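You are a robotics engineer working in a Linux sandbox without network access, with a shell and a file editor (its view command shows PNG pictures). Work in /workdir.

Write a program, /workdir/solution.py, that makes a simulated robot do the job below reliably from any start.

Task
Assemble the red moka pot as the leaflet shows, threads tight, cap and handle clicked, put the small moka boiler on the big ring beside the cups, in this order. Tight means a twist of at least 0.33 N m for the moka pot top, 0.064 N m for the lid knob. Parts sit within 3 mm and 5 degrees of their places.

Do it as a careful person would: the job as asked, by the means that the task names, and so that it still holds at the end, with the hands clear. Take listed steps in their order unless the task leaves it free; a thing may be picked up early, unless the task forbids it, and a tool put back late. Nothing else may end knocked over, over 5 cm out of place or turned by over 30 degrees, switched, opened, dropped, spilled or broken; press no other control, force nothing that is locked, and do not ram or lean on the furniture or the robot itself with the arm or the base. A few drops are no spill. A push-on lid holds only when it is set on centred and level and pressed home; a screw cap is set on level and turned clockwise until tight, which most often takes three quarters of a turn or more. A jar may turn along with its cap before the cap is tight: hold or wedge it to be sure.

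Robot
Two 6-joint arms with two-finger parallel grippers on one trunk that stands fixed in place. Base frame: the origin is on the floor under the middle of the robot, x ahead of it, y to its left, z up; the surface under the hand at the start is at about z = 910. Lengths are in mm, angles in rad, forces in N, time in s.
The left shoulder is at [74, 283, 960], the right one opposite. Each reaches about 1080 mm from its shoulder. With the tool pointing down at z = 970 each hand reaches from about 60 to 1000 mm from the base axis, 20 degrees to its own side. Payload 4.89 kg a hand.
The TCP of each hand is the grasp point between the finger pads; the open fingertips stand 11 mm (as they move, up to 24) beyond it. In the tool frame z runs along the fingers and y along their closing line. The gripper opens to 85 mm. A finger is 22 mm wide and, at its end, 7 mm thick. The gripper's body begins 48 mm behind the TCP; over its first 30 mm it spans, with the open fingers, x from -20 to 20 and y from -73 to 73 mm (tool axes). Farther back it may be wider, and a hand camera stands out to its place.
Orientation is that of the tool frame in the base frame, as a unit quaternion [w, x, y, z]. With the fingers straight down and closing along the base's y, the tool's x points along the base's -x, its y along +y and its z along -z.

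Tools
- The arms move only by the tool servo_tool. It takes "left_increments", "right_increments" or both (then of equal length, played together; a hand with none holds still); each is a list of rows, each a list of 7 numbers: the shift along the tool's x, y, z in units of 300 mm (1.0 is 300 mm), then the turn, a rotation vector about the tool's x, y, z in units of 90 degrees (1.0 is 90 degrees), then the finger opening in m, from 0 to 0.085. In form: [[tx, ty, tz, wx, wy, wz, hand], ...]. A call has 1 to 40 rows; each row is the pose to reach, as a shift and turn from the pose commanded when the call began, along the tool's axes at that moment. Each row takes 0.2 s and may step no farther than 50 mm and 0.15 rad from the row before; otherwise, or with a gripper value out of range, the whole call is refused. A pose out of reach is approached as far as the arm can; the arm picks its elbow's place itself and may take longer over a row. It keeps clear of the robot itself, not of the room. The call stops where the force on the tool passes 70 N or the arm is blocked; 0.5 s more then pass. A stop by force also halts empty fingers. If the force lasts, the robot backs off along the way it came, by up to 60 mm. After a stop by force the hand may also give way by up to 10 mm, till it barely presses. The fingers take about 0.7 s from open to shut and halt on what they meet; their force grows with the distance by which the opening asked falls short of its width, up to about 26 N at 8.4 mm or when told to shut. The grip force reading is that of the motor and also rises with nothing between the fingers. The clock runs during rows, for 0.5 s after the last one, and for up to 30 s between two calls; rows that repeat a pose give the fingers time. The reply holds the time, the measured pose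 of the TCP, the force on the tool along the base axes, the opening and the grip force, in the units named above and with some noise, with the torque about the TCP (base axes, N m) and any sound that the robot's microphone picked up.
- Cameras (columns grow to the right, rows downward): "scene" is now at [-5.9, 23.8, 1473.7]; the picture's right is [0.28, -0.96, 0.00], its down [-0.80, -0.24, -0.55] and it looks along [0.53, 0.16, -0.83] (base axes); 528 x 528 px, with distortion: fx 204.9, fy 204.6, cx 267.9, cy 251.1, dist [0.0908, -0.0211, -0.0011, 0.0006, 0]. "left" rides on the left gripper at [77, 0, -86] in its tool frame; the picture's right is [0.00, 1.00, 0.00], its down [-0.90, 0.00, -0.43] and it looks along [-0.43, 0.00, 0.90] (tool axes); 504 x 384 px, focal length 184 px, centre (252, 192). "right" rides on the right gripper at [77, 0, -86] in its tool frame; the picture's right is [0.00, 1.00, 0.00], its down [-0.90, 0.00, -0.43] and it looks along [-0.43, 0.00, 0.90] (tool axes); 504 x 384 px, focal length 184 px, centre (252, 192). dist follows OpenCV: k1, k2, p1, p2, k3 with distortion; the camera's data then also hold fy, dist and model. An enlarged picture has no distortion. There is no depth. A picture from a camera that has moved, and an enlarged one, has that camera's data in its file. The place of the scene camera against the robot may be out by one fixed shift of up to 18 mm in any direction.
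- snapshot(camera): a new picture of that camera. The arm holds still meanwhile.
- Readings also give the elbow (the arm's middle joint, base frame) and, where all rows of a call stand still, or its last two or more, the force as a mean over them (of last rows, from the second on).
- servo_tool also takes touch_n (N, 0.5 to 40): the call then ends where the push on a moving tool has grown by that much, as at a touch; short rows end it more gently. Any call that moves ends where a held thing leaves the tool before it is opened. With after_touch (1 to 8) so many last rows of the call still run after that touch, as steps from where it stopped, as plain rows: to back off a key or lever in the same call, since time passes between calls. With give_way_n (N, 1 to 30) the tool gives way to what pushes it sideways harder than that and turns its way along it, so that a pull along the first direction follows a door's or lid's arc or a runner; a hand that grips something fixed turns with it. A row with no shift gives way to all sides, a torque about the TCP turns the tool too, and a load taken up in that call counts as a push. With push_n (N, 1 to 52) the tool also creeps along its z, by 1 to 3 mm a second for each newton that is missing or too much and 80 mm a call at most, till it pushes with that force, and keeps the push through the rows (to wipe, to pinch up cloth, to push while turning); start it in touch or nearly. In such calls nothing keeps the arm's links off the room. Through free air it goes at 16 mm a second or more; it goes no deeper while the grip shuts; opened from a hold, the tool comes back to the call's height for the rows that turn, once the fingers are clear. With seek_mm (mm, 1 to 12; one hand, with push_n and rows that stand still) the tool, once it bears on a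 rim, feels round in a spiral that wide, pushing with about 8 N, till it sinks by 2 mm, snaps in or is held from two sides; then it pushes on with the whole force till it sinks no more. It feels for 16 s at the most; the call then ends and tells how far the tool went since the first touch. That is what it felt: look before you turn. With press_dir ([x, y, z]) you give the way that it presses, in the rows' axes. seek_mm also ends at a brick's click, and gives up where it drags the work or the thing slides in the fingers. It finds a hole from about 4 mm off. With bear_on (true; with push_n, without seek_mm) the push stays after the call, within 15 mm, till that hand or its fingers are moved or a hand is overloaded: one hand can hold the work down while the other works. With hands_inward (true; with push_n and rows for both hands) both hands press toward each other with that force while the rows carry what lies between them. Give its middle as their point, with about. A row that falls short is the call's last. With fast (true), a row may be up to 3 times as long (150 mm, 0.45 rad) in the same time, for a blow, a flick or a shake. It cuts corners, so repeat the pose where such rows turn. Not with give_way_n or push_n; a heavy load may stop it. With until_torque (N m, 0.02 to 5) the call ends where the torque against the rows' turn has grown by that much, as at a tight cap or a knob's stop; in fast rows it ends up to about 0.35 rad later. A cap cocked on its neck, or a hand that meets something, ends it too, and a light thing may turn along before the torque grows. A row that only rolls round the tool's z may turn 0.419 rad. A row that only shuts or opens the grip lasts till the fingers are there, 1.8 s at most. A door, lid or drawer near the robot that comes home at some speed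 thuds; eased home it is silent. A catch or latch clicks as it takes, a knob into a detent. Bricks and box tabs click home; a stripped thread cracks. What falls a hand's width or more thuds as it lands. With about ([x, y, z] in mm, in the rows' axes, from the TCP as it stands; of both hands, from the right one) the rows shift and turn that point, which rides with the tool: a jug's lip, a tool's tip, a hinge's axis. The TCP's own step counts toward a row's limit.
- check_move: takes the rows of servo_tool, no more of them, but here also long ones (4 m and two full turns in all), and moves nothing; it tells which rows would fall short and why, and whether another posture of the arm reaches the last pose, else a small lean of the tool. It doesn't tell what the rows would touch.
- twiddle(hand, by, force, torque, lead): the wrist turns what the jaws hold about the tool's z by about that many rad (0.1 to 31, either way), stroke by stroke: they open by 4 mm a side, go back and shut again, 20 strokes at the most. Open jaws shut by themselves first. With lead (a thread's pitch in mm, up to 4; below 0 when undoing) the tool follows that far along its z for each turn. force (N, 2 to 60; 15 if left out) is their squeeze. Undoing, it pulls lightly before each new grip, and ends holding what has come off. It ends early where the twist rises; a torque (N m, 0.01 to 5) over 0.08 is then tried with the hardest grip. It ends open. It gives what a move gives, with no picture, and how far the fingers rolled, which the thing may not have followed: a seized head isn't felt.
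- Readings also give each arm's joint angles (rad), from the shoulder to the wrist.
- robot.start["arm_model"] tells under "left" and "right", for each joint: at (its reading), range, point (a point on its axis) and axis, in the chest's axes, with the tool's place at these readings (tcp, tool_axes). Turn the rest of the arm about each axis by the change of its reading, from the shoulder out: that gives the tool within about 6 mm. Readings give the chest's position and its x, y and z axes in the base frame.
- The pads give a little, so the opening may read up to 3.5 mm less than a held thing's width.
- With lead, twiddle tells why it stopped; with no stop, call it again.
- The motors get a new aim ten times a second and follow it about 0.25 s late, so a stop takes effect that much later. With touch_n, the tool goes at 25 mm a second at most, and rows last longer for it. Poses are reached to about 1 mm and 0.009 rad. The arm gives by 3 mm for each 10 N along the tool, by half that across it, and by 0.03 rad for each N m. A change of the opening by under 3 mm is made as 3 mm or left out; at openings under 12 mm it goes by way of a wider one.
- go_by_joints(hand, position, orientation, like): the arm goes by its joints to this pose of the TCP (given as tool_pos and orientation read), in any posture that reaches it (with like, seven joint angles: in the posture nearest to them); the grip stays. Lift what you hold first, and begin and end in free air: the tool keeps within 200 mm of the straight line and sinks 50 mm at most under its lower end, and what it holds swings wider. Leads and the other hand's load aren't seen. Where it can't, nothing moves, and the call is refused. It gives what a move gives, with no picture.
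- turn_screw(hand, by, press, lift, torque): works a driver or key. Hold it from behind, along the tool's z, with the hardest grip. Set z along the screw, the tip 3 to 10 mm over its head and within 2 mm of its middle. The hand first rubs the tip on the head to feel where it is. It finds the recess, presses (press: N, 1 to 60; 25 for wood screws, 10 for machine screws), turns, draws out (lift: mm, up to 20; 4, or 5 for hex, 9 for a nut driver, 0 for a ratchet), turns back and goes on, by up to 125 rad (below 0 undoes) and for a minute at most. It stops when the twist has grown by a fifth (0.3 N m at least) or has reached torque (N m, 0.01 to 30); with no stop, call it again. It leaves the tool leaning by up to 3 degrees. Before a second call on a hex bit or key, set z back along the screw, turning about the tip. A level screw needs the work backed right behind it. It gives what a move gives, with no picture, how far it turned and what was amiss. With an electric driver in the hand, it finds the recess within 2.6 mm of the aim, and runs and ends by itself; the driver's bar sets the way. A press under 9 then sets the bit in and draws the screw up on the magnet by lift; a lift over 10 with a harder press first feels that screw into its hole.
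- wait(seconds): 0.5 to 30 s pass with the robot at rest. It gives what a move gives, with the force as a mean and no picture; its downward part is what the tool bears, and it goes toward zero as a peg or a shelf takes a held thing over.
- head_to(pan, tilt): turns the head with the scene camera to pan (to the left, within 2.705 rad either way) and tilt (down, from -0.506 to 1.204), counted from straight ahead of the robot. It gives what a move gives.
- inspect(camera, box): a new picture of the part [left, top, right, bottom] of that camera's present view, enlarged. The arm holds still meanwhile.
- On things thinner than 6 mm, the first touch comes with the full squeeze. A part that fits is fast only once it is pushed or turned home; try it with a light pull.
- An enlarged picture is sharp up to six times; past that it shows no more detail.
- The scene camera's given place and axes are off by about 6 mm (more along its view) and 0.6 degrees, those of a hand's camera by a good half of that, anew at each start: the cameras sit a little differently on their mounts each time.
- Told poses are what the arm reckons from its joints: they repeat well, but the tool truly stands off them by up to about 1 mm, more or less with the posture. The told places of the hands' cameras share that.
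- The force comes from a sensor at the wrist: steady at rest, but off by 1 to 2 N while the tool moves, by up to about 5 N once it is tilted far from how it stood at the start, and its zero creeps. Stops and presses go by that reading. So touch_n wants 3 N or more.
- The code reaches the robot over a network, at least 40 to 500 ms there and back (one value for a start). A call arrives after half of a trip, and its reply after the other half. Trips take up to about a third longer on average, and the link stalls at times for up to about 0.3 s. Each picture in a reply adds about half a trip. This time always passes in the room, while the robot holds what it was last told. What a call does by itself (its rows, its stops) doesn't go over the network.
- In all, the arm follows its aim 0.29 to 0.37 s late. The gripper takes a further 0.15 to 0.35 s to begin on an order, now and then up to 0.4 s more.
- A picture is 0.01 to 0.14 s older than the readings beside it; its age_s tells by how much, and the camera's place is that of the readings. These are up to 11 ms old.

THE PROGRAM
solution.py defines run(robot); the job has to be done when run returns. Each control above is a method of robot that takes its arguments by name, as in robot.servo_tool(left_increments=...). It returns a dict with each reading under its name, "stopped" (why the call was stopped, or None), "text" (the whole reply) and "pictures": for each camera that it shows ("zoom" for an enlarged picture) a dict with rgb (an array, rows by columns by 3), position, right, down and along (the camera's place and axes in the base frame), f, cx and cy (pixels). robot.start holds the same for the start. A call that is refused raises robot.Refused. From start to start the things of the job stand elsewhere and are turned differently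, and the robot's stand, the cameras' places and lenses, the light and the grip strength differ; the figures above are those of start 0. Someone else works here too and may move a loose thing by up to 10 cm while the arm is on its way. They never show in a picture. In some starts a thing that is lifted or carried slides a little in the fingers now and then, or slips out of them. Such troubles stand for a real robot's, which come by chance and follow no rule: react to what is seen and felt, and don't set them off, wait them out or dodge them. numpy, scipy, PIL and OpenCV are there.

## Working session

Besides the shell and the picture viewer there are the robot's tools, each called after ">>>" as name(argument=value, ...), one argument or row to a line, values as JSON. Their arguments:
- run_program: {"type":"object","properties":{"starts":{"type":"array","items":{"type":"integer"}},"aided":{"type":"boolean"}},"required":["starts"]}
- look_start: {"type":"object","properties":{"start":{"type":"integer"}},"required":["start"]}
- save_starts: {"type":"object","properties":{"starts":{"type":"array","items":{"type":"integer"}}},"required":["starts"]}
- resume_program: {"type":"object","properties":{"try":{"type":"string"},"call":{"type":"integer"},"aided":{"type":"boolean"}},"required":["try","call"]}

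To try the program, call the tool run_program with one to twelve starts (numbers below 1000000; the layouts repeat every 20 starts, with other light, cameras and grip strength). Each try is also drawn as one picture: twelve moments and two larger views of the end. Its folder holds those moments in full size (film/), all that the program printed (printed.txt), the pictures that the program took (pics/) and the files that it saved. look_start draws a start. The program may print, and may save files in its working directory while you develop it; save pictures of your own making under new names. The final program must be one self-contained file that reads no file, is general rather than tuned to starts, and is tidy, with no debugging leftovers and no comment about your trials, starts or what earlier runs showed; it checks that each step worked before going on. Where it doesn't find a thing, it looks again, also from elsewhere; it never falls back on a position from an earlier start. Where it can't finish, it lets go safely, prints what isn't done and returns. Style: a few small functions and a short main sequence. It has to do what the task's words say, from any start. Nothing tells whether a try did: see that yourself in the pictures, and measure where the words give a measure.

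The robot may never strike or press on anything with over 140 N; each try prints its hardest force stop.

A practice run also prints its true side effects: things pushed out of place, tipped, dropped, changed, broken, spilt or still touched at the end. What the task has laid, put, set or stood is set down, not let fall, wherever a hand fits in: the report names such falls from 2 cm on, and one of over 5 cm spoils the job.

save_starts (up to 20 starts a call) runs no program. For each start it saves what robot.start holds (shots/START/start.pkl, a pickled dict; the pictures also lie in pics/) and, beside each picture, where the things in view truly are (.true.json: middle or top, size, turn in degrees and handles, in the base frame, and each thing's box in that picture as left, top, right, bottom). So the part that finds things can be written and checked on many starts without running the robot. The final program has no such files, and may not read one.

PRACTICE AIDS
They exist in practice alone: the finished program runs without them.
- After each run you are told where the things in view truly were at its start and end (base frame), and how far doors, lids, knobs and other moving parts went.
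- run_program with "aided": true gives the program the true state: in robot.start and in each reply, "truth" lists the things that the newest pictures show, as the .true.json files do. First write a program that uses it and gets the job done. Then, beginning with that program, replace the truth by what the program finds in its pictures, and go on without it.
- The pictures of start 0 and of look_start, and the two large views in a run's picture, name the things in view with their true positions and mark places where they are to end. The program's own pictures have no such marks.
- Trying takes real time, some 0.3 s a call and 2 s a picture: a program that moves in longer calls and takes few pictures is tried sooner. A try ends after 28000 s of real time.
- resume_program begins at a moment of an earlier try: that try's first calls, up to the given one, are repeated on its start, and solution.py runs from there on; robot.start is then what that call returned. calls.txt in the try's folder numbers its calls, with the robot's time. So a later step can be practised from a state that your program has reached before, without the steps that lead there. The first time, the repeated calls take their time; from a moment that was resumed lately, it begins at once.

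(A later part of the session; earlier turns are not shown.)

```bash
cd /workdir && cat fin/g_search.py; cat dev_log.py dev_slip.py
```

```text
# ---------------------------------------------------------------- finding things

AREA = (260, 940), (-450, 640)
SURVEY = {  # place of the tool, its outward tilt and its yaw
    "left": [(400, 540, 1260, 0, 0), (500, 480, 1230, 0, 0), (650, 490, 1260, 0, 0), (580, 420, 1240, 0, 1.5),
             (420, 460, 1260, 0, 1.5), (620, 300, 1150, -0.4, 0), (480, 300, 1150, 0.4, 0), (540, 250, 1100, 0, -2.2),
             (520, 150, 1230, 0, -1.5), (640, 130, 1230, 0, 0), (450, 130, 1230, 0, 0), (480, -130, 1230, 0, 0)],
    "right": [(420, -400, 1280, 0, 0), (560, -420, 1280, 0, 0), (470, -270, 1240, 0, 0), (520, -100, 1230, 0, 1.5),
              (540, 50, 1100, 0, 2.2), (480, 50, 1150, 0.4, 0), (580, 30, 1150, -0.4, 0), (520, -50, 1230, 0, -1.5),
              (680, -100, 1230, 0, 0), (765, -60, 1250, 0.3, 0), (780, -250, 1250, 0.3, 0), (700, -300, 1250, 0, 0)]}
NUDGES = np.r_[np.zeros((1, 3)), circle(6)[[0, 3, 1, 4, 2, 5]]]
FAINT, SEEN, SURE, CLEAR = 0.2, 0.28, 0.36, 0.45    # scores of a fit


def best(fits):
    return max(fits, key=lambda entry: entry[1], default=(None, 0))


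def turned_to_post(shape, views, pose):
    """The pose, turned about its axis to where the views show the top's post, if that is clearly elsewhere."""
    post = Shape(*(solid for solid in shape.solids if isinstance(solid[0], Block)), hiders=shape.hiders)

    def match(degrees, blur):
        return evidence(post, views, pose @ Pose(R=turn(Z * math.radians(degrees))), blur, 0)

    rough = max(range(0, 360, 6), key=lambda degrees: match(degrees, 1.2) * (1 if degrees else 1.6))
    fine = max(range(rough - 10, rough + 11), key=lambda degrees: match(degrees, 0.4))
    return pose @ Pose(R=turn(Z * math.radians(fine)))


def fit_thing(thing, views, pose, spread=3, tilt=0.15, shape=None, **options):
    """fit, for a thing that may be turned any way about its axis."""
    shape, spreads = shape or thing.shape, (spread, spread, 3, tilt, tilt)
    pose, score = fit(shape, views, pose, (*spreads, 0.1 * (thing is HANDLE)), **options)
    if thing.keyed and thing is not HANDLE:
        return fit(shape, views, turned_to_post(shape, views, pose), (*spreads, 0.02), **options)
    return pose, score


def sightings(thing, views, area, tilts, by_colour=True, count=8):
    """Poses at which the views may show the thing, with their scores."""
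    levels = (COUNTER + 1, BOARD, BOARD + 8) if thing.shape.height < 8 else (COUNTER + 1, BOARD)
    for tilt in tilts:
        rests = [spin.R @ turn(X * tilt) for spin in (SPINS if math.sin(abs(tilt)) > 0.1 else SPINS[:1])]
        poses = search(thing.shape, views, area, rests, levels, by_colour and thing.colour)
        for pose in itertools.islice(poses, count):
            yield fit_thing(thing, nearest_views(views, pose(thing.shape.corners)), pose, blur=2, fine=0.5, starts=8)


def find_ring(views, cups):
    """The big hob ring that is nearest to the cups."""
    poses = itertools.islice(search(RING, views, ((560, 1050), (-800, 200)), [np.eye(3)], [COUNTER + 2]), 10)
    fits = [fit(RING, nearest_views(views, pose(RING.corners)), pose, (3, 3, 1, 0, 0, 0), blur=2, fine=0.5, starts=8)
            for pose in poses]
    rings = [(length(pose.p - cup.p), pose) for pose, score in fits if score > SURE for cup in cups]
    distance, ring = min(rings, key=lambda entry: entry[0], default=(math.inf, None))
    if distance > 400:
        raise Trouble("the big ring beside the cups is not to be seen")
    return ring


def find_leaflet(views):
    """The pose of the leaflet's near left corner, from the print on its sloping page."""
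    slope = turn(Y * -math.pi / 3)
    page = plane_grid((20, -300), (55, 140), 0, 4) @ slope.T

    def columns(pose):
        facing = [view for view in views if view.eye[1] < -200 and (view.eye - pose.p) @ pose.R @ slope[:, 2] > 60]
        return agreement(facing, pose(page)).mean(0)

    pose = max((Pose((x, -400, COUNTER), turn(Z * yaw)) for x in range(250, 660, 8) for yaw in np.arange(-6, 5) * 0.05),
               key=lambda pose: columns(pose).sum())
    match = columns(pose)
    peak = match.argmax()
    if match[peak] < 0.4:
        raise Trouble("the leaflet is not to be seen")
    return pose @ Pose(Y * page[0, peak + np.cumsum(match[peak:] - 0.4 * match[peak]).argmax()])


def fit_among(thing, views, pose, tilts, fits=()):
    """The fit that the views bear out best, of these and of the thing lying near pose at each of the tilts."""
    area = [(middle - 32, middle + 32) for middle in pose(thing.shape.middle)[:2]]
    starts = [best(sightings(thing, views, area, [tilt], by_colour=False, count=3))[0] for tilt in tilts]
    fits = [*fits, *(fit_thing(thing, views, start) for start in starts if start)]
    return max(fits, key=lambda entry: evidence(thing.shape, views, entry[0]), default=(pose, 0))


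def fit_anyhow(thing, views, pose):
    """Where close views show the thing: at pose, or else near it."""
    first, score = fit_thing(thing, views, pose)
    if score > CLEAR:
        return first, score
    rival = fit_among(thing, views, pose, thing.rests, [fit_thing(thing, views, pose, 8, 0.25, blur=3, starts=64)])
    return rival if rival[1] > score + 0.03 and evidence(thing.shape, views, rival[0]) > evidence(
        thing.shape, views, first) else (first, score)


def fit_in_hand(thing, view, pose, tool):
    """Where a view shows a held thing that may have slid in the fingers."""
    close = fit(thing.shape, [view], pose, (1, 0.5, 1, 0.02, 0.05, 0.02), tool.R, blur=1)
    far = fit(thing.shape, [view], pose, (5, 1, 5, 0.06, 0.25, 0.1), tool.R, starts=64)
    return far if far[1] > close[1] + 0.08 else close


def fit_offered(views, pose, tool):
    """Where the views show the handle, which may have swivelled between the fingers of the tool that holds it."""
    pivot = tool.back(6 - finger_reach(HANDLE.width))
    starts = [pivot @ Pose(R=turn(Y * angle)) @ pivot.inverse() @ pose for angle in np.arange(-4, 5) * 0.35]
    return best(fit(HANDLE.shape, views, start, (4, 1.5, 4, 0.03, 0.15, 0.03), tool.R) for start in starts)


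def fit_on_pot(part, built, views, seat, askew):
    """Where the views show the part on the pot. Rims lower down, or of another colour, are not the part's."""
    shape, middle = among(part, built), seat(part.shape.middle)
    fits = [fit_thing(part, views, seat + Z * part.loose / 2, 2, 0.1, shape)]
    for tilt in 0.4 * NUDGES if askew else ():
        start = Pose(middle + 8 * Z, turn(tilt) @ seat.R) @ Pose(-part.shape.middle)
        pose, score = fit_thing(part, views, start, 8, 0.2, shape, blur=3)
        fits.append((pose, score - 0.04))
    probe, low, high = part.colour
    slack = np.array([9, 9 if part is TOP else 0.08, 9])
    return best((pose, score) for pose, score in fits if pose(part.shape.middle)[2] > middle[2] - 2.2
                and coloured(views, pose([probe]), low - slack, high + slack)[0])


def find(scene, things, views):
    """Books the things that lie the usual way up; where several fit one place, the best fit takes it."""
    seen = {}
    for thing in things:
        scene.things.pop(thing, None)
        if thing.shape not in seen:
            seen[thing.shape] = [*sightings(thing, views, AREA, thing.rests[:1])]
    found = [(score, thing, pose) for thing in things for pose, score in seen[thing.shape]]
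    for score, thing, pose in sorted(found, key=lambda entry: -entry[0]):
        if score > SEEN and thing not in scene.things and scene.vacant(thing, pose):
            scene.things[thing] = pose


def candidates(scene, thing, views, area, tilts, by_colour):
    """Separate free places at which a lost thing may lie, the likeliest first."""
    found = [(score - 0.08 * scene.cluttered(pose(thing.shape.middle)), pose)
             for pose, score in sightings(thing, views, area, tilts, by_colour) if scene.vacant(thing, pose)]
    poses = []
    for merit, pose in sorted(found, key=lambda entry: -entry[0]):
        if merit > 0.15 and all(length(pose(thing.shape.middle) - other(thing.shape.middle)) > 20 for other in poses):
            poses.append(pose)
    return poses[:3]


import pickle, time, sys, traceback
np.set_printoptions(precision=2, suppress=True, linewidth=200)
NAMES={'boiler':'small moka boiler','pot':'small moka boiler','funnel':'moka pot funnel','sieve':'sieve insert','coffee pad':'coffee pad','gasket':'rubber gasket','filter disc':'filter disc','top':'moka pot top','cap':'splash cap','handle':'moka pot handle','lid':'moka pot lid','knob':'lid knob'}
LOG=[]; TRUTH={}; WHEN={}; COUNT=[0,0,0]; TRACE=open('trace.txt','w'); T0=time.time()
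def say(*a): print('  #',*a,file=TRACE,flush=True)
_print=print
def print(*a,**k):
    _print(*a,**k)
    if 'file' not in k: _print('## ',*a,file=TRACE,flush=True)
class Spy:
    def __init__(s,robot): s.r=robot; s.start=robot.start; s.Refused=robot.Refused; s.note(robot.start)
    def note(s,r):
        t=r.get('truth') or []
        for x in (t['things'] if isinstance(t,dict) else t):
            o=TRUTH.get(x['name'])
            if o and 'leaflet' in x['name'] and (o['centre'],o['yaw'])!=(x['centre'],x['yaw']): print('MOVED',x['name'],x['centre'],x['yaw'],'calls',WHEN[x['name']],COUNT[1])
            TRUTH[x['name']]=x; WHEN[x['name']]=COUNT[1]
    def __getattr__(s,k):
        def call(**kw):
            fake=None
            if k=='servo_tool' and 'at' in FAKE:
                key,rows=next(iter(kw.items()))
                if np.abs(np.array(rows)[:,:3]@np.array(CUR[0].aim.R).T)[:,:2].max()>0.05:
                    n=min(len(rows)-1,36,int(FAKE.pop('at')*len(rows))); rows=[list(x) for x in rows[:n+3]]
                    for x in rows[n:]: x[6]=min(0.085,x[6]+0.026)
                    kw[key]=rows; fake=FAKE['now']=1
            r=getattr(s.r,k)(**kw); COUNT[1]+=1; s.note(r)
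            if fake: r['stopped']='the held thing left the tool'
            if k=='inspect': r['pictures']['zoom']['n']=COUNT[0]; COUNT[0]+=1
            h=kw.get('camera') or ('left' if 'left_increments' in kw else 'right')
            e=' | '.join(x for x in r['text'].split('\n') if not x.startswith(('clock','left_','right_','chest','head pan')) and 'joints allow' not in x)
            if k=='servo_tool': print(COUNT[1],r['clock'],h[0],len(kw[h+'_increments']),' '.join(f'{a}={b}' for a,b in kw.items() if 'incr' not in a),r[h+'_tool_pos'],'F',r[h+'_ft_force'],'T',r[h+'_ft_torque'],'g',r[h+'_opening'],r[h+'_grasp_force'],'J6',r[h+'_joint angles'][-1],e[:150],file=TRACE,flush=True)
            else: print(COUNT[1],k,h,COUNT[0]-1,file=TRACE,flush=True)
            return r
        return call
_init=View.__init__
def _vinit(self,picture,*a,**k): _init(self,picture,*a,**k); self.n=picture.get('n')
View.__init__=_vinit
def vdump(v): return dict(n=v.n,eye=v.eye,axes=v.axes,f=v.f,centre=v.centre,white=v.white,hand=v.hand and (v.hand[0].p,v.hand[0].R,v.hand[1]))
def record(kind,name,views,pose,score,**more):
    LOG.append(dict(kind=kind,name=name,views=[vdump(v) for v in views],p=pose.p,R=pose.R,score=score,call=COUNT[1],truth=TRUTH.get(NAMES.get(name,name)),**more))
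    pickle.dump(LOG,open('log.pkl','wb'))
def tr(name):
    n=NAMES.get(name,name); t=TRUTH.get(n)
    return f"true {t['centre'][:2]} foot {t['centre'][2]-t['size'][2]/2} tilt {t['tilt']} yaw {t['yaw']}"+('' if WHEN[n]>=COUNT[1]-6 else ' (old)') if t else ''
_fit=fit
def fit(shape,views,pose,spread,axes=None,**k):
    q,sc=_fit(shape,views,pose,spread,axes,**k)
    if k.get('starts')!=8:
        f=sys._getframe(1); c=f.f_code.co_name; L=f.f_locals
        if c in ('fit_thing','fit_in_hand'): c=f.f_back.f_code.co_name
        thing=L.get('thing') or L.get('part') or (Thing('ring',RING) if c=='measure_ring' else HANDLE)
        if c=='measure_seat': thing=thing.host
        A=np.eye(3) if axes is None else axes
        say(f'{c} {thing.name} {sc:.2f} at',q.p.round(1),'d',(A.T@(q.p-pose.p)).round(1),'rot',np.degrees(A.T@turn_vector(q.R@pose.R.T)).round(1),f'tilt {math.degrees(q.tilt):.1f} yaw {math.degrees(math.atan2(q.R[1,0],q.R[0,0])):.0f}',tr(thing.name))
        record(c,thing.name,views,q,sc,p0=pose.p,R0=pose.R,built=COUNT[2])
    return q,sc
_find=find
def find(scene,things,views):
    t=time.time(); _find(scene,things,views)
    record('survey','all',views,Pose(),0,T=dict(TRUTH),things=[x.name for x in things],found={k.name:(v.p,v.R) for k,v in scene.things.items()})
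    for x in things:
        q=scene.things.get(x); say('find',x.name,q and (q.p.round(1),round(math.degrees(q.tilt))),tr(x.name))
    say('find took',round(time.time()-t))
_cand=candidates
def candidates(scene,thing,views,area,by_colour):
    t=time.time(); c=_cand(scene,thing,views,area,by_colour)
    record('cand',thing.name,views,Pose(),0,area=area)
    say('candidates',thing.name,[(q.p.round(),round(math.degrees(q.tilt))) for q in c],tr(thing.name),'took',round(time.time()-t)); return c
_drop=Arm.dropped
def _dr(self):
    if self.load: print('slip',self.load[0].name,self.held().p.round(),'fake' if FAKE.pop('now',0) else 'REAL')
    return _drop(self)
Arm.dropped=_dr
FAKE={}; SLIPS={}; CUR=[]
_travel=Arm.travel
def _tv(self,goal,*a,**k):
    CUR[:]=[self]
    if self.load and self.load[0].name in SLIPS and length((goal.p-self.aim.p)[:2])>30:
        FAKE['at']=SLIPS.pop(self.load[0].name)
    try: _travel(self,goal,*a,**k)
    finally: FAKE.pop('at',0)
Arm.travel=_tv
def traced(cls,name):
    f=getattr(cls,name)
    def g(self,*a,**k):
        if cls is Job: COUNT[2]=len(self.built)
        say('>',name,*[getattr(x,'name',getattr(x,'side','')) for x in a],f'real {time.time()-T0:.0f} cpu {time.process_time():.0f}')
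        return f(self,*a,**k)
    setattr(cls,name,g)
for _n in ('install','take','put_in','see_on_pot','see_on_counter','measure_seat','hand_over','click','screw','regrip','set_down','carry','look_for'): traced(Job,_n)
_release=Arm.release
def _rel(self,o): say('release',self.load[0].name,'foot',self.held().p.round(1),'tilt',round(math.degrees(self.held().tilt),1)); _release(self,o)
Arm.release=_rel
class Abort(BaseException): pass
ATTEMPTS=6; OVER=[0]; STATE=None; HOOK=None
_over=Job.look_over
def _ov(self,*a,**k):
    OVER[0]+=1
    if OVER[0]>3: raise Abort('too many surveys')
    return _over(self,*a,**k)
Job.look_over=_ov
def key(t): return 'pot' if t.name=='pot' else ([*PARTS,*CUPS,LEAFLET].index(t))
_persist=Job.persist
def _ps(self,step,*a):
    global STATE
    tag=a[0].name.replace(' ','') if a else step.__name__
    if STATE:
        if tag!=STATE['tag']: return
        S=STATE; STATE=None; self.built=list(PARTS[:S['n']]); self.pot=assembly(self.built) if S['n']>1 else BOILER
        self.scene.floor,self.scene.clutter=S['floor'].astype(np.float32),S['clutter'].astype(np.float32)/255; self.ring=Pose(*S['ring'])
        for k,v in S['things'].items(): self.things[self.pot if k=='pot' else [*PARTS,*CUPS,LEAFLET][k]]=Pose(*v)
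        for arm,(m,w,aim,asked) in zip(self.arms,S['arms']): arm.mount,arm.white,arm.aim,arm.asked=m,w,Pose(*aim),asked
        COUNT[1]=S['call']
        if HOOK: HOOK(self)
    if self.ring: pickle.dump(dict(tag=tag,call=COUNT[1],n=len(self.built),floor=self.scene.floor.astype(np.int16),clutter=(self.scene.clutter*255).astype(np.uint8),ring=(self.ring.p,self.ring.R),
        things={key(k):(v.p,v.R) for k,v in self.things.items()},arms=[(x.mount,x.white,(x.aim.p,x.aim.R),x.asked) for x in self.arms]),open(f'state_{tag}.pkl','wb'))
    return _persist(self,step,*a)
Job.persist=_ps
_run=run
def run(robot):
    try: _run(Spy(robot))
    except Abort as e: print('abort',e)
    except Exception: print(traceback.format_exc()[-900:])
    print('real',round(time.time()-T0),'cpu',round(time.process_time()))


_run2=run
def run(robot):
    r=np.random.default_rng(int(robot.start['pictures']['scene']['rgb'].sum())%100000)
    names=['funnel','sieve','coffee pad','gasket','filter disc','top','cap','handle','lid','knob']
    for n in r.choice(names,3,replace=False): SLIPS[str(n)]=float(r.choice([0.3,0.6,0.8,0.9,0.97]))
    print('fake',SLIPS)
    _run2(robot)
```

```bash
cd /workdir && cat fin/h_job.py
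```

```text
# ---------------------------------------------------------------- the job

ATTEMPTS = 10
LEANS = np.arange(-15, 16) * 0.175


def tool_at(pose, hold, width):
    """The tool's pose for a hold on a thing that lies at pose."""
    return (pose @ hold).back(finger_reach(width))


class Job:
    def __init__(self, robot):
        self.scene = Scene()
        self.things = self.scene.things
        self.arms = self.left, self.right = [Arm(robot, side, self.scene) for side in ("left", "right")]
        self.built, self.pot, self.ring = [BOILER], BOILER, None
        self.attempt, self.random, self.zero = 0, np.random.default_rng(0), 0.0

    def other(self, arm):
        return self.right if arm is self.left else self.left

    def holder(self):
        return next((arm for arm in self.arms if arm.load), None)

    def arm_for(self, point):
        """The arm that is at work, unless point is well on the other one's side; the other arm gets out of the way."""
        arm = self.holder() or min(self.arms, key=lambda arm: length((point - arm.base)[:2]) + 150 * arm.parked())
        self.other(arm).park()
        return arm

    def persist(self, step, *args):
        """Repeats a step until it has worked."""
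        for self.attempt in range(ATTEMPTS):
            try:
                for arm in sorted(self.arms, key=lambda arm: bool(arm.load)) if self.attempt else ():
                    arm.withdraw()
                return step(*args)
            except Trouble as trouble:
                problem = str(trouble)
                print(f"Trouble: {problem}")
        raise Trouble(problem)

    # ---- looking

    def look_over(self, calibrating=False):
        """Wide views of the whole counter from both hands."""
        views = []
        for arm in self.right, self.left:
            self.other(arm).park()
            pictures, shift = [], self.random.uniform(-30, 30, 3) * (1, 1, 0) * min(self.attempt, 1)
            for *place, tilt, yaw in SURVEY[arm.side]:
                arm.travel(arm.within_reach(Pose(place + shift, pointing(X * tilt - Z, yaw))))
                pictures.append(arm.picture(WIDE_BOX))
            if calibrating:
                arm.mount, arm.white = calibrate(pictures), counter_colour(pictures)
            views += [View(picture, arm.mount, arm.white) for picture in pictures]
        return views

    def look_round(self, place):
        """Wide views of the counter round a place."""
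        arm, views = self.arm_for(place), []
        for shift in circle(4) * 70:
            tool = arm.within_reach(Pose(shift + (place[0] + 30, place[1], COUNTER + 240), DOWN))
            arm.travel(arm.within_reach(tool + Z * max(0, self.scene.overlap(self.scene.ceiling(), arm.laden(tool)))))
            views.append(View(arm.picture(WIDE_BOX), arm.mount, arm.white))
        return views

    def survey(self):
        """Maps the counter and finds the leaflet, the parts, the cups and the ring."""
        for arm in self.arms:
            arm.move(arm.aim + Z * max(0, 1280 - arm.tool.p[2]))
        views = self.look_over(calibrating=True)
        self.scene.map_surfaces(views)
        self.things[LEAFLET] = find_leaflet(views)
        find(self.scene, [*PARTS, *CUPS], views)
        self.ring = find_ring(views, [self.things[cup] for cup in CUPS if cup in self.things])
        for part in PARTS:
            if part not in self.things:
                self.see_on_counter(part, views, AREA)

    def see_on_counter(self, thing, views, area):
        """Looks closely at the places where wide views may show the thing; books it and tells if it is there."""
        fits = []
        for pose in candidates(self.scene, thing, views, area, by_colour=self.attempt % 3 < 2):
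            middle = pose(thing.shape.middle)
            if best(fits)[1] < CLEAR and (arm := self.arm_for(middle)).viewpoints(middle):
                pose, score = fit_anyhow(thing, arm.look_twice(middle, thing.shape.size + 50), pose)
                fits.append((pose, score * self.scene.vacant(thing, pose)))
        return self.book(thing, *best(fits), SURE if self.attempt < 4 else SEEN)

    def see_on_pot(self, part, askew=False):
        """Looks for the part in its seat, or also askew on the pot; books it and tells if it is there."""
        seat = self.seat(part)
        views = self.arm_for(seat.p).look_twice(seat(part.shape.middle * (1, 1, 0) + Z * 0.8 * part.shape.height),
                                                part.shape.size + (70 if askew else 35))
        return self.book(part, *fit_on_pot(part, self.built, views, seat, askew), SURE if askew else SEEN)

    def book(self, thing, pose, score, least):
        if score > least:
            self.things[thing] = pose
        elif thing in self.things:
            self.scene.lose(thing)
        return score > least

    def look_for(self, thing):
        """Searches for a lost thing: on the pot, round its last place, then everywhere."""
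        place = self.scene.last_seen.get(thing)
        if place is not None:
            if thing is not self.pot and length((place - self.place_of(self.pot).p)[:2]) < 120:
                if self.see_on_pot(thing, askew=True):
                    return True
                self.see_pot(self.arm_for(place), self.things[self.pot](Z * max(50, thing.entered - 5)))
            area = [(max(low, middle - 160), middle + 160) for middle, (low, _) in zip(place, AREA)]
            if self.see_on_counter(thing, self.look_round(place), area):
                return True
        return self.see_on_counter(thing, self.look_over(), AREA)

    def place_of(self, thing):
        if thing not in self.things and not self.look_for(thing):
            raise Trouble(f"the {thing.name} is not to be seen")
        return self.things[thing]

    def locate(self, thing, views, fitter=fit_anyhow):
        """Books the thing where close views show it, if the newest of them still does."""
        pose, score = fitter(thing, views, self.things[thing])
        newest = Outline(thing.shape, views[-1:], pose).score(np.zeros((1, 3)), 0.5)[0]
        if not self.book(thing, pose, min(score, newest + 0.06), SEEN):
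            raise Trouble(f"the {thing.name} is not where it was seen")
        return pose

    def see_pot(self, arm, point):
        self.other(arm).park()
        views = arm.look_twice(point, 110, arm.upright() if arm.load else DOWN)
        self.locate(self.pot, views)
        return views

    def check_hold(self, arm):
        """Measures how the held thing lies in the hand; the handle shows too little while held by its bar."""
        thing, pose, score = arm.load[0], arm.held(), 0
        if not arm.holds_bar():
            pose, score = fit_in_hand(thing, arm.look(pose(thing.shape.middle), thing.shape.size + 24), pose, arm.tool)
        if score > SEEN:
            arm.load = thing, arm.tool.inverse() @ pose
        elif arm.opening < arm.asked + 1:
            raise arm.dropped()

    def hover(self, arm, pose, height):
        """Carries the held thing to height above pose; gives the tool's pose that brings it to pose."""
        thing, inside = arm.load
        if thing is self.pot:
            arm.ferry(pose @ inside.inverse() + Z * (height + 2), thing.lift + 4 * self.attempt)
        else:
            arm.travel(pose @ inside.inverse() + Z * (height + 5))
        self.check_hold(arm)
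        if length(turn_vector(inside.R.T @ arm.load[1].R)) > 0.15:
            raise Trouble(f"the {thing.name} has turned in the fingers")
        tool = pose @ arm.load[1].inverse()
        arm.settle(tool + Z * height)
        return tool

    # ---- taking and setting down

    def grasps(self, thing, arm, goal):
        """Options (penalty, tool pose, hold) for taking the thing, at best so that it can go straight to goal."""
        for hold, lean in itertools.product(thing.holds, LEANS):
            hold = hold @ Pose(R=turn(Y * lean)) @ Pose(Z * min(2.5, 5 * abs(lean)))
            tool = tool_at(self.things[thing], hold, thing.width)
            if tool.axis[2] < -0.6 and abs(tool.R[2, 1]) < 0.5:
                direct = abs(lean) <= thing.lean and (goal is None or any(
                    arm.reaches(tool_at(goal @ spin, hold, thing.width) + Z * 40) for spin in SPINS[::2]))
                yield 10 * abs(lean) + 40 * (not direct) + self.attempt * self.random.random(), tool, hold

    def plan(self, thing, goal, arms):
        """The arm, the tool's pose and the hold for taking the thing; the first of arms is preferred."""
        self.place_of(thing)
        plans = [(*arm.choose(self.grasps(thing, arm, goal), min(85, thing.width + 12), [thing]), arm) for arm in arms]
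        _, tool, hold, arm = min(plans, key=lambda plan: plan[0] - 6 * (plan[3] is arms[0]))
        if tool is None:
            self.scene.lose(thing)
            raise Trouble(f"the {thing.name} is out of reach")
        return arm, tool, hold

    def take(self, thing, goal, arm, R):
        """Looks at the thing with the tool turned to R, and picks it up."""
        self.other(arm).park()
        arm.asked, size = min(85, thing.width + 12), 1.25 * thing.shape.size + 20
        views = arm.look_twice(self.things[thing](thing.shape.middle), size, R)
        pose = self.locate(thing, views)
        _, tool, hold = self.plan(thing, goal, [arm])
        arm.travel(tool.back(HOVER))
        pose = self.locate(thing, views + [arm.look(pose(thing.shape.middle), size)], fit_thing)
        tool = tool_at(pose, hold, thing.width)
        lift = self.scene.overlap(self.scene.heights([thing], 0), tool(hand_points(thing.width))) + 0.7
        arm.close_on(tool + Z * lift * (0 < lift < 8), thing.width, thing.squeeze, HOVER - 8)
        inside = arm.tool.inverse() @ self.things.pop(thing)
        arm.load = thing, inside + Y * -inside(hold.p)[1]
        arm.move(arm.aim + Z * thing.lift, 5)
        self.check_hold(arm)

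    def set_down(self, arm, place):
        """Puts what the arm holds down at place, as nearly the usual way up as the hand can."""
        (thing, inside), options = arm.load, []
        for spin, tilt, most in itertools.product(SPINS, {thing.rests[0], -thing.rests[0]}, (0.4, 0.6, 0.8, 1.0)):
            tool = spin @ Pose(R=turn(X * tilt)) @ inside.inverse()
            rest = max(0, math.pi - tool.tilt - most)
            tool = Pose(place, turn(unit(np.cross(tool.axis, -Z)) * rest)) @ tool
            options.append((25 * rest, tool + Z * (place[2] - (tool @ inside)(thing.shape.corners)[:, 2].min()), spin))
        tool = arm.choose(options, arm.asked)[1]
        if tool is None:
            raise Trouble(f"{place.round()} is out of reach")
        self.hover(arm, tool @ inside, thing.lift)
        arm.put_down()

    def set_aside(self, arm):
        self.set_down(arm, self.scene.free_spot(arm.held().p * (1, 0.8, 1)))

    # ---- assembling

    def seat(self, part):
        return self.place_of(self.pot).upright() @ part.seat

    def seated(self, part, slack):
        """Whether the part is booked at its seat, or at most slack above it."""
        off = self.place_of(part).p - self.seat(part).p
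        return self.things[part].tilt < 0.06 and length(off[:2]) < 8 and off[2] < slack

    def measure_seat(self, part, arm):
        """The part's seat as the arm sees it, from the part that is to take it."""
        views = self.see_pot(arm, self.place_of(self.pot)(part.seat.p * (0.5, 0.5, 0) + Z * max(50, part.entered - 5)))
        host = fit(among(part.host, self.built), views, self.seat(part.host), (1, 1, 0, 0, 0, 0.03 * part.host.keyed),
                   blur=1)[0]
        return host @ part.host.seat.inverse() @ part.seat

    def put_in(self, arm, part, seat):
        """Lowers the held part into its seat, feeling round for it if it lands on a rim, and lets go."""
        self.other(arm).park()
        tools = [(seat @ spin @ arm.load[1].inverse(), spin) for spin in (SPINS[:1] if part is HANDLE else SPINS)]
        _, tool, spin = arm.choose([(length(turn_vector(DOWN @ tool.R)), tool, spin) for tool, spin in tools
                                    if math.pi - tool.tilt < part.lean + 0.15], arm.asked, [self.pot])
        if tool is None:
            self.set_aside(arm)
            raise Trouble(f"the {part.name} has to be taken anew")
        entry = part.entered - part.seat.p[2]
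        clear = max(entry + 25, 72 - part.seat.p[2])
        tool = self.hover(arm, seat @ spin, clear)
        self.scene.snapped = False
        if arm.feel(Z * (entry + 9 - clear), slow=0):
            raise Trouble(f"the {part.name} lands on something")
        for nudge in NUDGES:
            arm.settle(tool + nudge + Z * (entry + 9), 8)
            if not arm.feel(Z * -(entry + 13), slow=40):
                raise Trouble(f"the {part.name} meets nothing at its seat")
            if arm.held().p[2] - seat.p[2] < entry:
                return arm.release(arm.opening + 7)
            arm.move(arm.aim + Z * 6)
        raise Trouble(f"the {part.name} does not go in")

    def offer(self, giver, taker):
        """Holds the handle out beside the pot and gives the hold by which the taker can bring it to its seat."""
        R, inside, options = pointing((Y - Z) * giver.mirror, math.pi / 2 * giver.mirror[1]), giver.load[1], []
        holds = [hold for hold in SOCKET_HOLDS if taker.reaches(tool_at(self.seat(HANDLE), hold, SOCKET_WIDTH))]
        for place in self.place_of(self.pot).p + 140 * (Z + circle(12)):
            tool = Pose(place, R) @ Pose(-inside.p)
            cost, _, hold = taker.choose([(k, tool_at(tool @ inside, hold, SOCKET_WIDTH), hold)
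                                          for k, hold in enumerate(holds)], SOCKET_WIDTH + 14)
            options.append((cost + 5 * self.scene.cluttered(place) + 0.02 * length(tool.p - giver.tool.p), tool, hold))
        _, tool, hold = giver.choose(options, giver.asked)
        if hold is None:
            self.set_aside(giver)
            raise Trouble("the handle cannot be handed over")
        giver.travel(tool)
        self.check_hold(giver)
        return hold

    def hand_over(self, giver):
        """The handle lies flat: one hand offers it, and the other takes it by its socket."""
        taker = self.other(giver)
        taker.park()
        hold, offered, views = self.offer(giver, taker), giver.held(), []
        tool = tool_at(offered, hold, SOCKET_WIDTH)
        taker.travel(tool.back(130), SOCKET_WIDTH + 14)
        for shift, size in ((-50, -30, -70), 110), ((-10, 40, -70), 110), ((0, 0, -35), 85):
            taker.settle(tool @ Pose(shift), 45)
            views.append(taker.look(offered((10, 0, -5)), size))
        pose, score = fit_offered(views, offered, giver.tool)
        if score > FAINT:
            giver.load = HANDLE, giver.tool.inverse() @ pose
        if score <= FAINT or length(turn_vector(offered.R.T @ pose.R)) > 0.3:
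            taker.move(tool.back(130))
            taker.park()
            self.set_aside(giver)
            raise Trouble("the handle has turned in the fingers")
        taker.close_on(tool_at(pose, hold, SOCKET_WIDTH), SOCKET_WIDTH, SOCKET_WIDTH, 22)
        inside = taker.tool.inverse() @ pose
        giver.load, taker.load = None, (HANDLE, inside + Y * -inside(hold.p)[1])
        giver.grip(HANDLE.width + 12)
        giver.move(giver.aim.back(90), 20)
        giver.park()
        self.check_hold(taker)

    def bring(self, part):
        """Looks at the part's seat, picks the part up and puts it in."""
        seat = None
        if not self.holder():
            goal, arms = (None, self.arms[::-1]) if part is HANDLE else (self.seat(part), self.arms)
            arm, tool, _ = self.plan(part, goal, arms)
            if length((self.things[part].p - self.seat(BOILER).p)[:2]) > 45:
                seat = self.measure_seat(part, self.other(arm) if part is HANDLE else arm)
            self.take(part, goal, arm, tool.R)
        if self.holder().holds_bar():
            self.hand_over(self.holder())
        self.put_in(self.holder(), part, seat or self.measure_seat(part, self.holder()))

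    def click(self, arm, part):
        """Presses on the part with the closed fingers, harder and harder until it snaps."""
        tool = Pose(self.things[part].upright()(PRESS_POINTS[part]), arm.upright()).back(finger_reach(0))
        arm.travel(tool.back(25), 0)
        arm.settle(tool.back(8))
        if not arm.feel(Z * -14, slow=14):
            raise Trouble(f"the {part.name} is not there to be pressed")
        for push in 16, 22, 28, 34, 40:
            arm.play([arm.aim] * 4, push_n=push)
            if self.scene.snapped:
                break
        arm.ease()
        arm.move(arm.aim + Z * 30)

    def regrip(self, arm, part):
        """Takes the seated part from straight above, with the last joint wound back as far as it goes."""
        holds = across(62, (0,)) if part is TOP else part.holds
        tools = [tool_at(self.things[part].upright(), hold, part.width) for hold in holds]
        tool = max(filter(arm.reaches, tools), key=lambda tool: arm.posture(tool)[0], default=None)
        if tool is None:
            raise Trouble(f"the {part.name} is out of reach")
        arm.travel(Pose(tool.back(32).p, arm.upright()), part.width + 10)
        angle = arm.posture(arm.aim)[0] - arm.posture(tool)[0]
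        arm.roll(angle, int(abs(angle) / 0.4) + 1)
        arm.settle(tool.back(26))
        self.zero = arm.torque[2]
        if arm.feel(Z * -26):
            raise Trouble(f"the fingers land on the {part.name}")
        if part is TOP:
            arm.grip(72)
            arm.feel(Z * -45, 5, slow=15)
        arm.grip(part.width - part.squeeze - 4)
        if not -5 < arm.opening - part.width < 8:
            arm.grip(part.width + 10)
            raise Trouble(f"the fingers do not close on the {part.name}")
        arm.load = part, arm.tool.inverse() @ self.things.pop(part).upright()

    def screw(self, arm, part, push, stroke, tight, strokes):
        """Turns the part, pressed down so that the rest holds still, until the twist twice comes to tight."""
        firm = 0
        for _ in range(strokes):
            if arm.load and arm.posture(arm.tool)[0] < stroke - ROLL_LIMIT:
                arm.release(part.width + 10)
            if not arm.load:
                self.regrip(arm, part)
            arm.roll(stroke, 5, push_n=push)
            firm = firm + 1 if arm.torque[2] - self.zero > tight else 0
            if firm == 2:
                return True
        return False

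    def face_robot(self, arm):
        """Turns the pot, held by its top, so that the post faces the robot."""
        arm.ease()
        post = arm.held().R[:, 0]
        angles = math.pi - math.atan2(post[1], post[0]) + np.array([0, 0.2, -0.2])
        tools = [Pose(arm.aim.p, turn(Z * angle) @ arm.aim.R) for angle in angles]
        arm.move(next(filter(arm.reaches, tools), arm.aim))

    def tighten(self, arm, part):
        try:
            if part is KNOB:
                return self.screw(arm, part, 10, 0.7, 0.08, 40)
            self.screw(arm, part, 8, 0.7, 0.11, 17)
            tight = self.screw(arm, part, 46, 0.1, 0.42, 8) or self.screw(arm, part, 52, 0.1, 0.4, 8)
            self.face_robot(arm)
            return tight
        finally:
            if arm.load:
                self.things[self.pot] += (arm.held().p - self.seat(part).p) * (1, 1, 0)
                arm.release(part.width + 10)

    def fasten(self, part):
        """Clicks or screws a seated part home."""
        arm, slack = self.arm_for(self.things[part].p), 1.6
        if part in PRESS_POINTS:
            self.click(arm, part)
            slack = 3 if self.scene.snapped else 0.5
        elif not self.tighten(arm, part):
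            raise Trouble(f"the {part.name} does not get tight")
        if not (self.see_on_pot(part) and self.seated(part, slack)):
            raise Trouble(f"the {part.name} is not home")

    def install(self, part):
        """One step of the leaflet."""
        if self.holder() or not self.seated(part, part.loose + 1.6):
            self.bring(part)
        if not (self.see_on_pot(part) and self.seated(part, part.loose + 1.6)):
            raise Trouble(f"the {part.name} does not sit right")
        if part.loose:
            self.fasten(part)
        pose, pot = self.things.pop(part), self.things.pop(self.pot)
        self.built.append(part)
        self.pot = assembly(self.built)
        self.things[self.pot] = pose @ part.seat.inverse() if part is TOP else pot

    def measure_ring(self, arm):
        self.other(arm).park()
        if arm.viewpoints(self.ring.p):
            ring, score = fit(RING, arm.look_twice(self.ring.p, 260), self.ring, (2, 2, 0.5, 0, 0, 0))
            self.ring = ring if score > SURE else self.ring

    def on_ring(self):
        pose = self.place_of(self.pot)
        return length((pose(LID.seat.p) - self.ring.p)[:2]) < 2.5 and pose.tilt < 0.05

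    def carry(self):
        """Stands the pot in the middle of the ring."""
        arm = self.holder() or self.right
        if not arm.load and not self.on_ring():
            arm, tool, _ = self.plan(self.pot, self.ring, self.arms[::-1])
            self.measure_ring(arm)
            self.take(self.pot, self.ring, arm, tool.R)
        if arm.load:
            self.set_down(arm, self.ring.p)
        self.see_pot(arm, self.things[self.pot](Z * 110))
        if not self.on_ring():
            raise Trouble("the pot is not in the middle of the ring")

    def clear_hands(self):
        """Sets down whatever is still held and moves both hands away."""
        if self.holder():
            self.set_aside(self.holder())
        for arm in sorted(self.arms, key=lambda arm: -arm.tool.p[2]):
            arm.park()


def run(robot):
    job = Job(robot)
    steps = [("finding the parts", job.survey),
             *((f"fitting the {part.name}", job.install, part) for part in PARTS[1:]),
             ("standing the pot on the ring", job.carry)]
    try:
        while steps:
            job.persist(*steps[0][1:])
            del steps[0]
        print("The moka pot is assembled and stands on the ring.")
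    except Trouble:
        print("Not done:", ", ".join(step[0] for step in steps))
    try:
        job.persist(job.clear_hands)
    except Trouble:
        print("Not done: clearing the hands")
```

```bash
cd /workdir && cat t_lost.py t_last.py off.py ed.py tr.sh mk2.sh; ls runs | tail -30
```

```text
from off import *
import time
def T(th): return np.arange(-7*(th is HANDLE),9)*math.pi/8
ims=[]
for run in sys.argv[1:]:
  seen=set(); state=None
  for e in entries(run):
    if e['name'] not in BY or not e['truth']: continue
    th=BY[e['name']]; t=e['truth']; c=np.array(t['centre'])
    if e['kind']=='cand':
        state=e['name']
        if e['area'][0][1]-e['area'][0][0]<400 and (e['name'],'c',tuple(c)) not in seen:
            seen.add((e['name'],'c',tuple(c))); sc=Scene(); t0=time.time()
            C=candidates(sc,th,e['V'],e['area'],T(th),True)
            print(e['run'],e['name'],'cand',[(round(length((q(th.shape.middle)-c)[:2])),round(math.degrees(q.tilt))) for q in C],'true',t['tilt'],round(time.time()-t0))
    elif e['kind']=='fit_anyhow' and state==e['name'] and e['call'] not in seen and length((e['pose'](th.shape.middle)-c)[:2])<30 and len([k for k in seen if isinstance(k,tuple) and k[:3]==(e['name'],'f',tuple(c))])<2:
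        seen.add(e['call']); seen.add((e['name'],'f',tuple(c),e['call'])); t0=time.time()
        area = [(m - 32, m + 32) for m in e['pose'](th.shape.middle)[:2]]
        F=[fit_thing(th,e['V'],s) for s in [best(sightings(th,e['V'],area,[x],False,3))[0] for x in T(th)] if s]
        F=sorted(((evidence(th.shape,e['V'],q),s,q) for q,s in F),key=lambda x:-x[0]); out=[]
        for ev,s,q in F:
            if all(abs(math.degrees(q.tilt)-o[2])>12 for o in out): out.append((round(ev),round(s,2),round(math.degrees(q.tilt))))
        print(e['run'],e['name'],'true',t['tilt'],out[:3],'off',round(length(F[0][2](th.shape.middle)-c),1),round(time.time()-t0))
from off import *
ims=[]
for run,name in [a.split(':') for a in sys.argv[1:]]:
    E=[e for e in entries(run,None,name) if e['kind'] in('fit_anyhow','locate','fit_on_pot')]
    t=E[-1]['truth']; 
    near=[e for e in E if length(e['pose'](BY[name].shape.middle)[:2]-np.array(t['centre'][:2]))<70]
    e=max([x for x in near if x['call']==near[-1]['call']],key=lambda x:x['score'])
    print(run,name,e['call'],e['kind'],round(e['score'],2),e['p'].round(),round(math.degrees(e['pose'].tilt)),t['centre'],t['tilt'])
    ims+=[overlay(BY[name].shape,v,e['pose'],f"{run[4:]} {e['score']:.2f}") for v in e['V'][-2:]]
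mont(ims,'pics/m.png',4,0.8)
import glob,pickle,sys,json
from PIL import Image
from mont import mont
exec('\n'.join(open(f).read() for f in sorted(glob.glob('/workdir/fin/[a-y]_*.py'))))
np.set_printoptions(precision=2,suppress=True,linewidth=200)
BY={p.name:p for p in PARTS}
def mkview(d,files):
    v=View.__new__(View); v.eye,v.axes,v.f,v.centre,v.white=d['eye'],d['axes'],d['f'],d['centre'],d['white']
    v.hand=d['hand'] and (Pose(*d['hand'][:2]),d['hand'][2]); v.maps={}; v.rgb=np.array(Image.open(files[d['n']]).convert('RGB')); return v
def entries(pattern,kind=None,name=None):
    for run in sorted(glob.glob('/workdir/runs/'+pattern)):
        if not glob.glob(run+'/log.pkl'): continue
        files=sorted(glob.glob(run+'/pics/*_zoom.png'),key=lambda f:int(f.split('/')[-1].split('_')[0]))
        for e in pickle.load(open(run+'/log.pkl','rb')):
            if kind in (None,e['kind']) and name in (None,e['name']):
                e['V']=[mkview(d,files) for d in e['views']]; e['pose']=Pose(e['p'],e['R']); e['run']=run.split('/')[-1]; yield e
def overlay(shape,v,pose,tag='',n=80):
    im=(255*(v.rgb/255.)**0.75).astype(np.uint8); o=Outline(shape,[v],pose,count=n)
    for q in (v.project(o.pivot+o.seen[0][1]) if o.seen else []): cv2.circle(im,(int(round(q[0])),int(round(q[1]))),1,(0,255,0),-1)
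    cv2.putText(im,tag,(5,22),0,.7,(255,255,0),2); return im
def sub(f,a,b):
    s=open('/workdir/fin/'+f).read(); assert s.count(a)==1,(f,a,s.count(a)); open('/workdir/fin/'+f,'w').write(s.replace(a,b))
def between(f,a,b,new):
    s=open('/workdir/fin/'+f).read(); assert s.count(a)==1,(f,a,s.count(a)); i=s.index(a); j=s.index(b,i)
    open('/workdir/fin/'+f,'w').write(s[:i]+new+s[j:])
#!/bin/bash
# tr.sh RUN FROM TO : a part of the trace
awk -v a="$2" -v b="$3" '$0~a{f=1} f&&$0~b&&!($0~a){exit} f' runs/$1/trace.txt | sed 's/stopped in row/STOP/; s/the force on the tool changed by as much as was asked.*//; s/the commanded pose.*//; s/stops so far: [0-9]*, the hardest at [0-9]* N//' | cut -c1-${W:-190}
#!/bin/bash
cat fin/[a-y]_*.py "$@" > solution.py; python3 -c "exec(open('solution.py').read())"
037_start8
038_start4
038_start5
038_start6
038_start8
039_start8
040_start10
040_start11
040_start12
040_start13
040_start14
040_start15
040_start16
040_start9
041_start17
041_start18
041_start19
041_start20
041_start29
041_start31
041_start33
041_start34
042_start21
042_start22
042_start23
042_start25
042_start26
042_start27
042_start49
042_start54
```

```bash
cd /workdir && grep -l "out of reach" runs/042_*/printed.txt; for r in runs/042_*; do echo == $r; cat $r/printed.txt | head -20; done
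```

```text
runs/042_start49/printed.txt
== runs/042_start21
fake {'lid': 0.6, 'cap': 0.97, 'sieve': 0.3}
slip sieve [476. 377. 982.] fake
Trouble: the thing has slipped out of the fingers
Trouble: the sieve has to be taken anew
Trouble: the sieve has to be taken anew
Trouble: the sieve has to be taken anew
Trouble: the sieve has to be taken anew
slip coffee pad [335.   5. 925.] REAL
Trouble: the thing has slipped out of the fingers
slip cap [ 528.  -34. 1049.] fake
Trouble: the thing has slipped out of the fingers
slip lid [ 559.  -75. 1066.] fake
Trouble: the thing has slipped out of the fingers
Trouble: the lid is not where it was seen
Trouble: the lid is not where it was seen
Trouble: the lid is not where it was seen
Trouble: the lid is not where it was seen
Trouble: the lid is not where it was seen
Not done: fitting the lid, fitting the knob, standing the pot on the ring
real 1673 cpu 327
== runs/042_start22
fake {'sieve': 0.6, 'funnel': 0.8, 'top': 0.97}
slip funnel [515. 125. 991.] fake
Trouble: the thing has slipped out of the fingers
slip sieve [ 516.  125. 1003.] fake
Trouble: the thing has slipped out of the fingers
Trouble: the sieve is not to be seen
Trouble: the sieve is not to be seen
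abort too many surveys
real 1011 cpu 245
== runs/042_start23
fake {'filter disc': 0.3, 'lid': 0.97, 'knob': 0.6}
slip coffee pad [567. 326. 924.] REAL
Trouble: the thing has slipped out of the fingers
slip filter disc [428. 148. 969.] fake
Trouble: the thing has slipped out of the fingers
slip lid [ 488.   10. 1064.] fake
Trouble: the thing has slipped out of the fingers
slip knob [ 473.  -14. 1087.] fake
Trouble: the thing has slipped out of the fingers
The moka pot is assembled and stands on the ring.
real 1559 cpu 211
== runs/042_start25
fake {'coffee pad': 0.6, 'cap': 0.8, 'top': 0.97}
slip coffee pad [ 416.    8. 1005.] fake
Trouble: the thing has slipped out of the fingers
slip top [418.   6. 997.] fake
Trouble: the thing has slipped out of the fingers
slip cap [ 420.    8. 1047.] fake
Trouble: the thing has slipped out of the fingers
Trouble: the cap is not to be seen
Trouble: the fingers land on something
Trouble: the cap is not where it was seen
Trouble: the cap is not to be seen
Trouble: the fingers land on something
Not done: fitting the cap, fitting the handle, fitting the lid, fitting the knob, standing the pot on the ring
real 1336 cpu 211
== runs/042_start26
fake {'coffee pad': 0.97, 'top': 0.3, 'filter disc': 0.8}
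slip coffee pad [499.  85. 996.] fake
Trouble: the thing has slipped out of the fingers
slip filter disc [ 497.   95. 1002.] fake
Trouble: the thing has slipped out of the fingers
Trouble: the fingers do not close on the thing as they should
Trouble: the fingers do not close on the thing as they should
Trouble: the fingers do not close on the thing as they should
Trouble: the fingers do not close on the thing as they should
Trouble: the fingers do not close on the thing as they should
Not done: fitting the filter disc, fitting the top, fitting the cap, fitting the handle, fitting the lid, fitting the knob, standing the pot on the ring
real 874 cpu 152
== runs/042_start27
fake {'funnel': 0.97, 'cap': 0.97, 'coffee pad': 0.97}
slip funnel [526.  28. 988.] fake
Trouble: the thing has slipped out of the fingers
slip coffee pad [526.  27. 997.] fake
Trouble: the thing has slipped out of the fingers
slip filter disc [463. 138. 966.] REAL
Trouble: the thing has slipped out of the fingers
Trouble: the fingers do not close on the thing as they should
slip filter disc [464. 174. 953.] REAL
Trouble: the thing has slipped out of the fingers
slip cap [ 526.   26. 1049.] fake
Trouble: the thing has slipped out of the fingers
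The moka pot is assembled and stands on the ring.
real 1628 cpu 201
== runs/042_start49
fake {'cap': 0.9, 'filter disc': 0.97, 'top': 0.6}
slip filter disc [ 608.  156. 1006.] fake
Trouble: the thing has slipped out of the fingers
slip top [ 609.  157. 1008.] fake
Trouble: the thing has slipped out of the fingers
Trouble: the top is out of reach
Trouble: the top is out of reach
Trouble: the top is out of reach
Trouble: the top is out of reach
Trouble: the top is out of reach
Not done: fitting the top, fitting the cap, fitting the handle, fitting the lid, fitting the knob, standing the pot on the ring
real 1108 cpu 305
== runs/042_start54
fake {'sieve': 0.3, 'top': 0.9, 'handle': 0.3}
slip sieve [648. 198. 959.] fake
Trouble: the thing has slipped out of the fingers
Trouble: the sieve is not where it was seen
Trouble: the sieve is not where it was seen
Trouble: the left arm cannot look at [ 426. -430.  934.]
Trouble: the sieve is not where it was seen
Trouble: the sieve is not where it was seen
Not done: fitting the sieve, fitting the coffee pad, fitting the gasket, fitting the filter disc, fitting the top, fitting the cap, fitting the handle, fitting the lid, fitting the knob, standing the pot on the ring
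real 906 cpu 206
```

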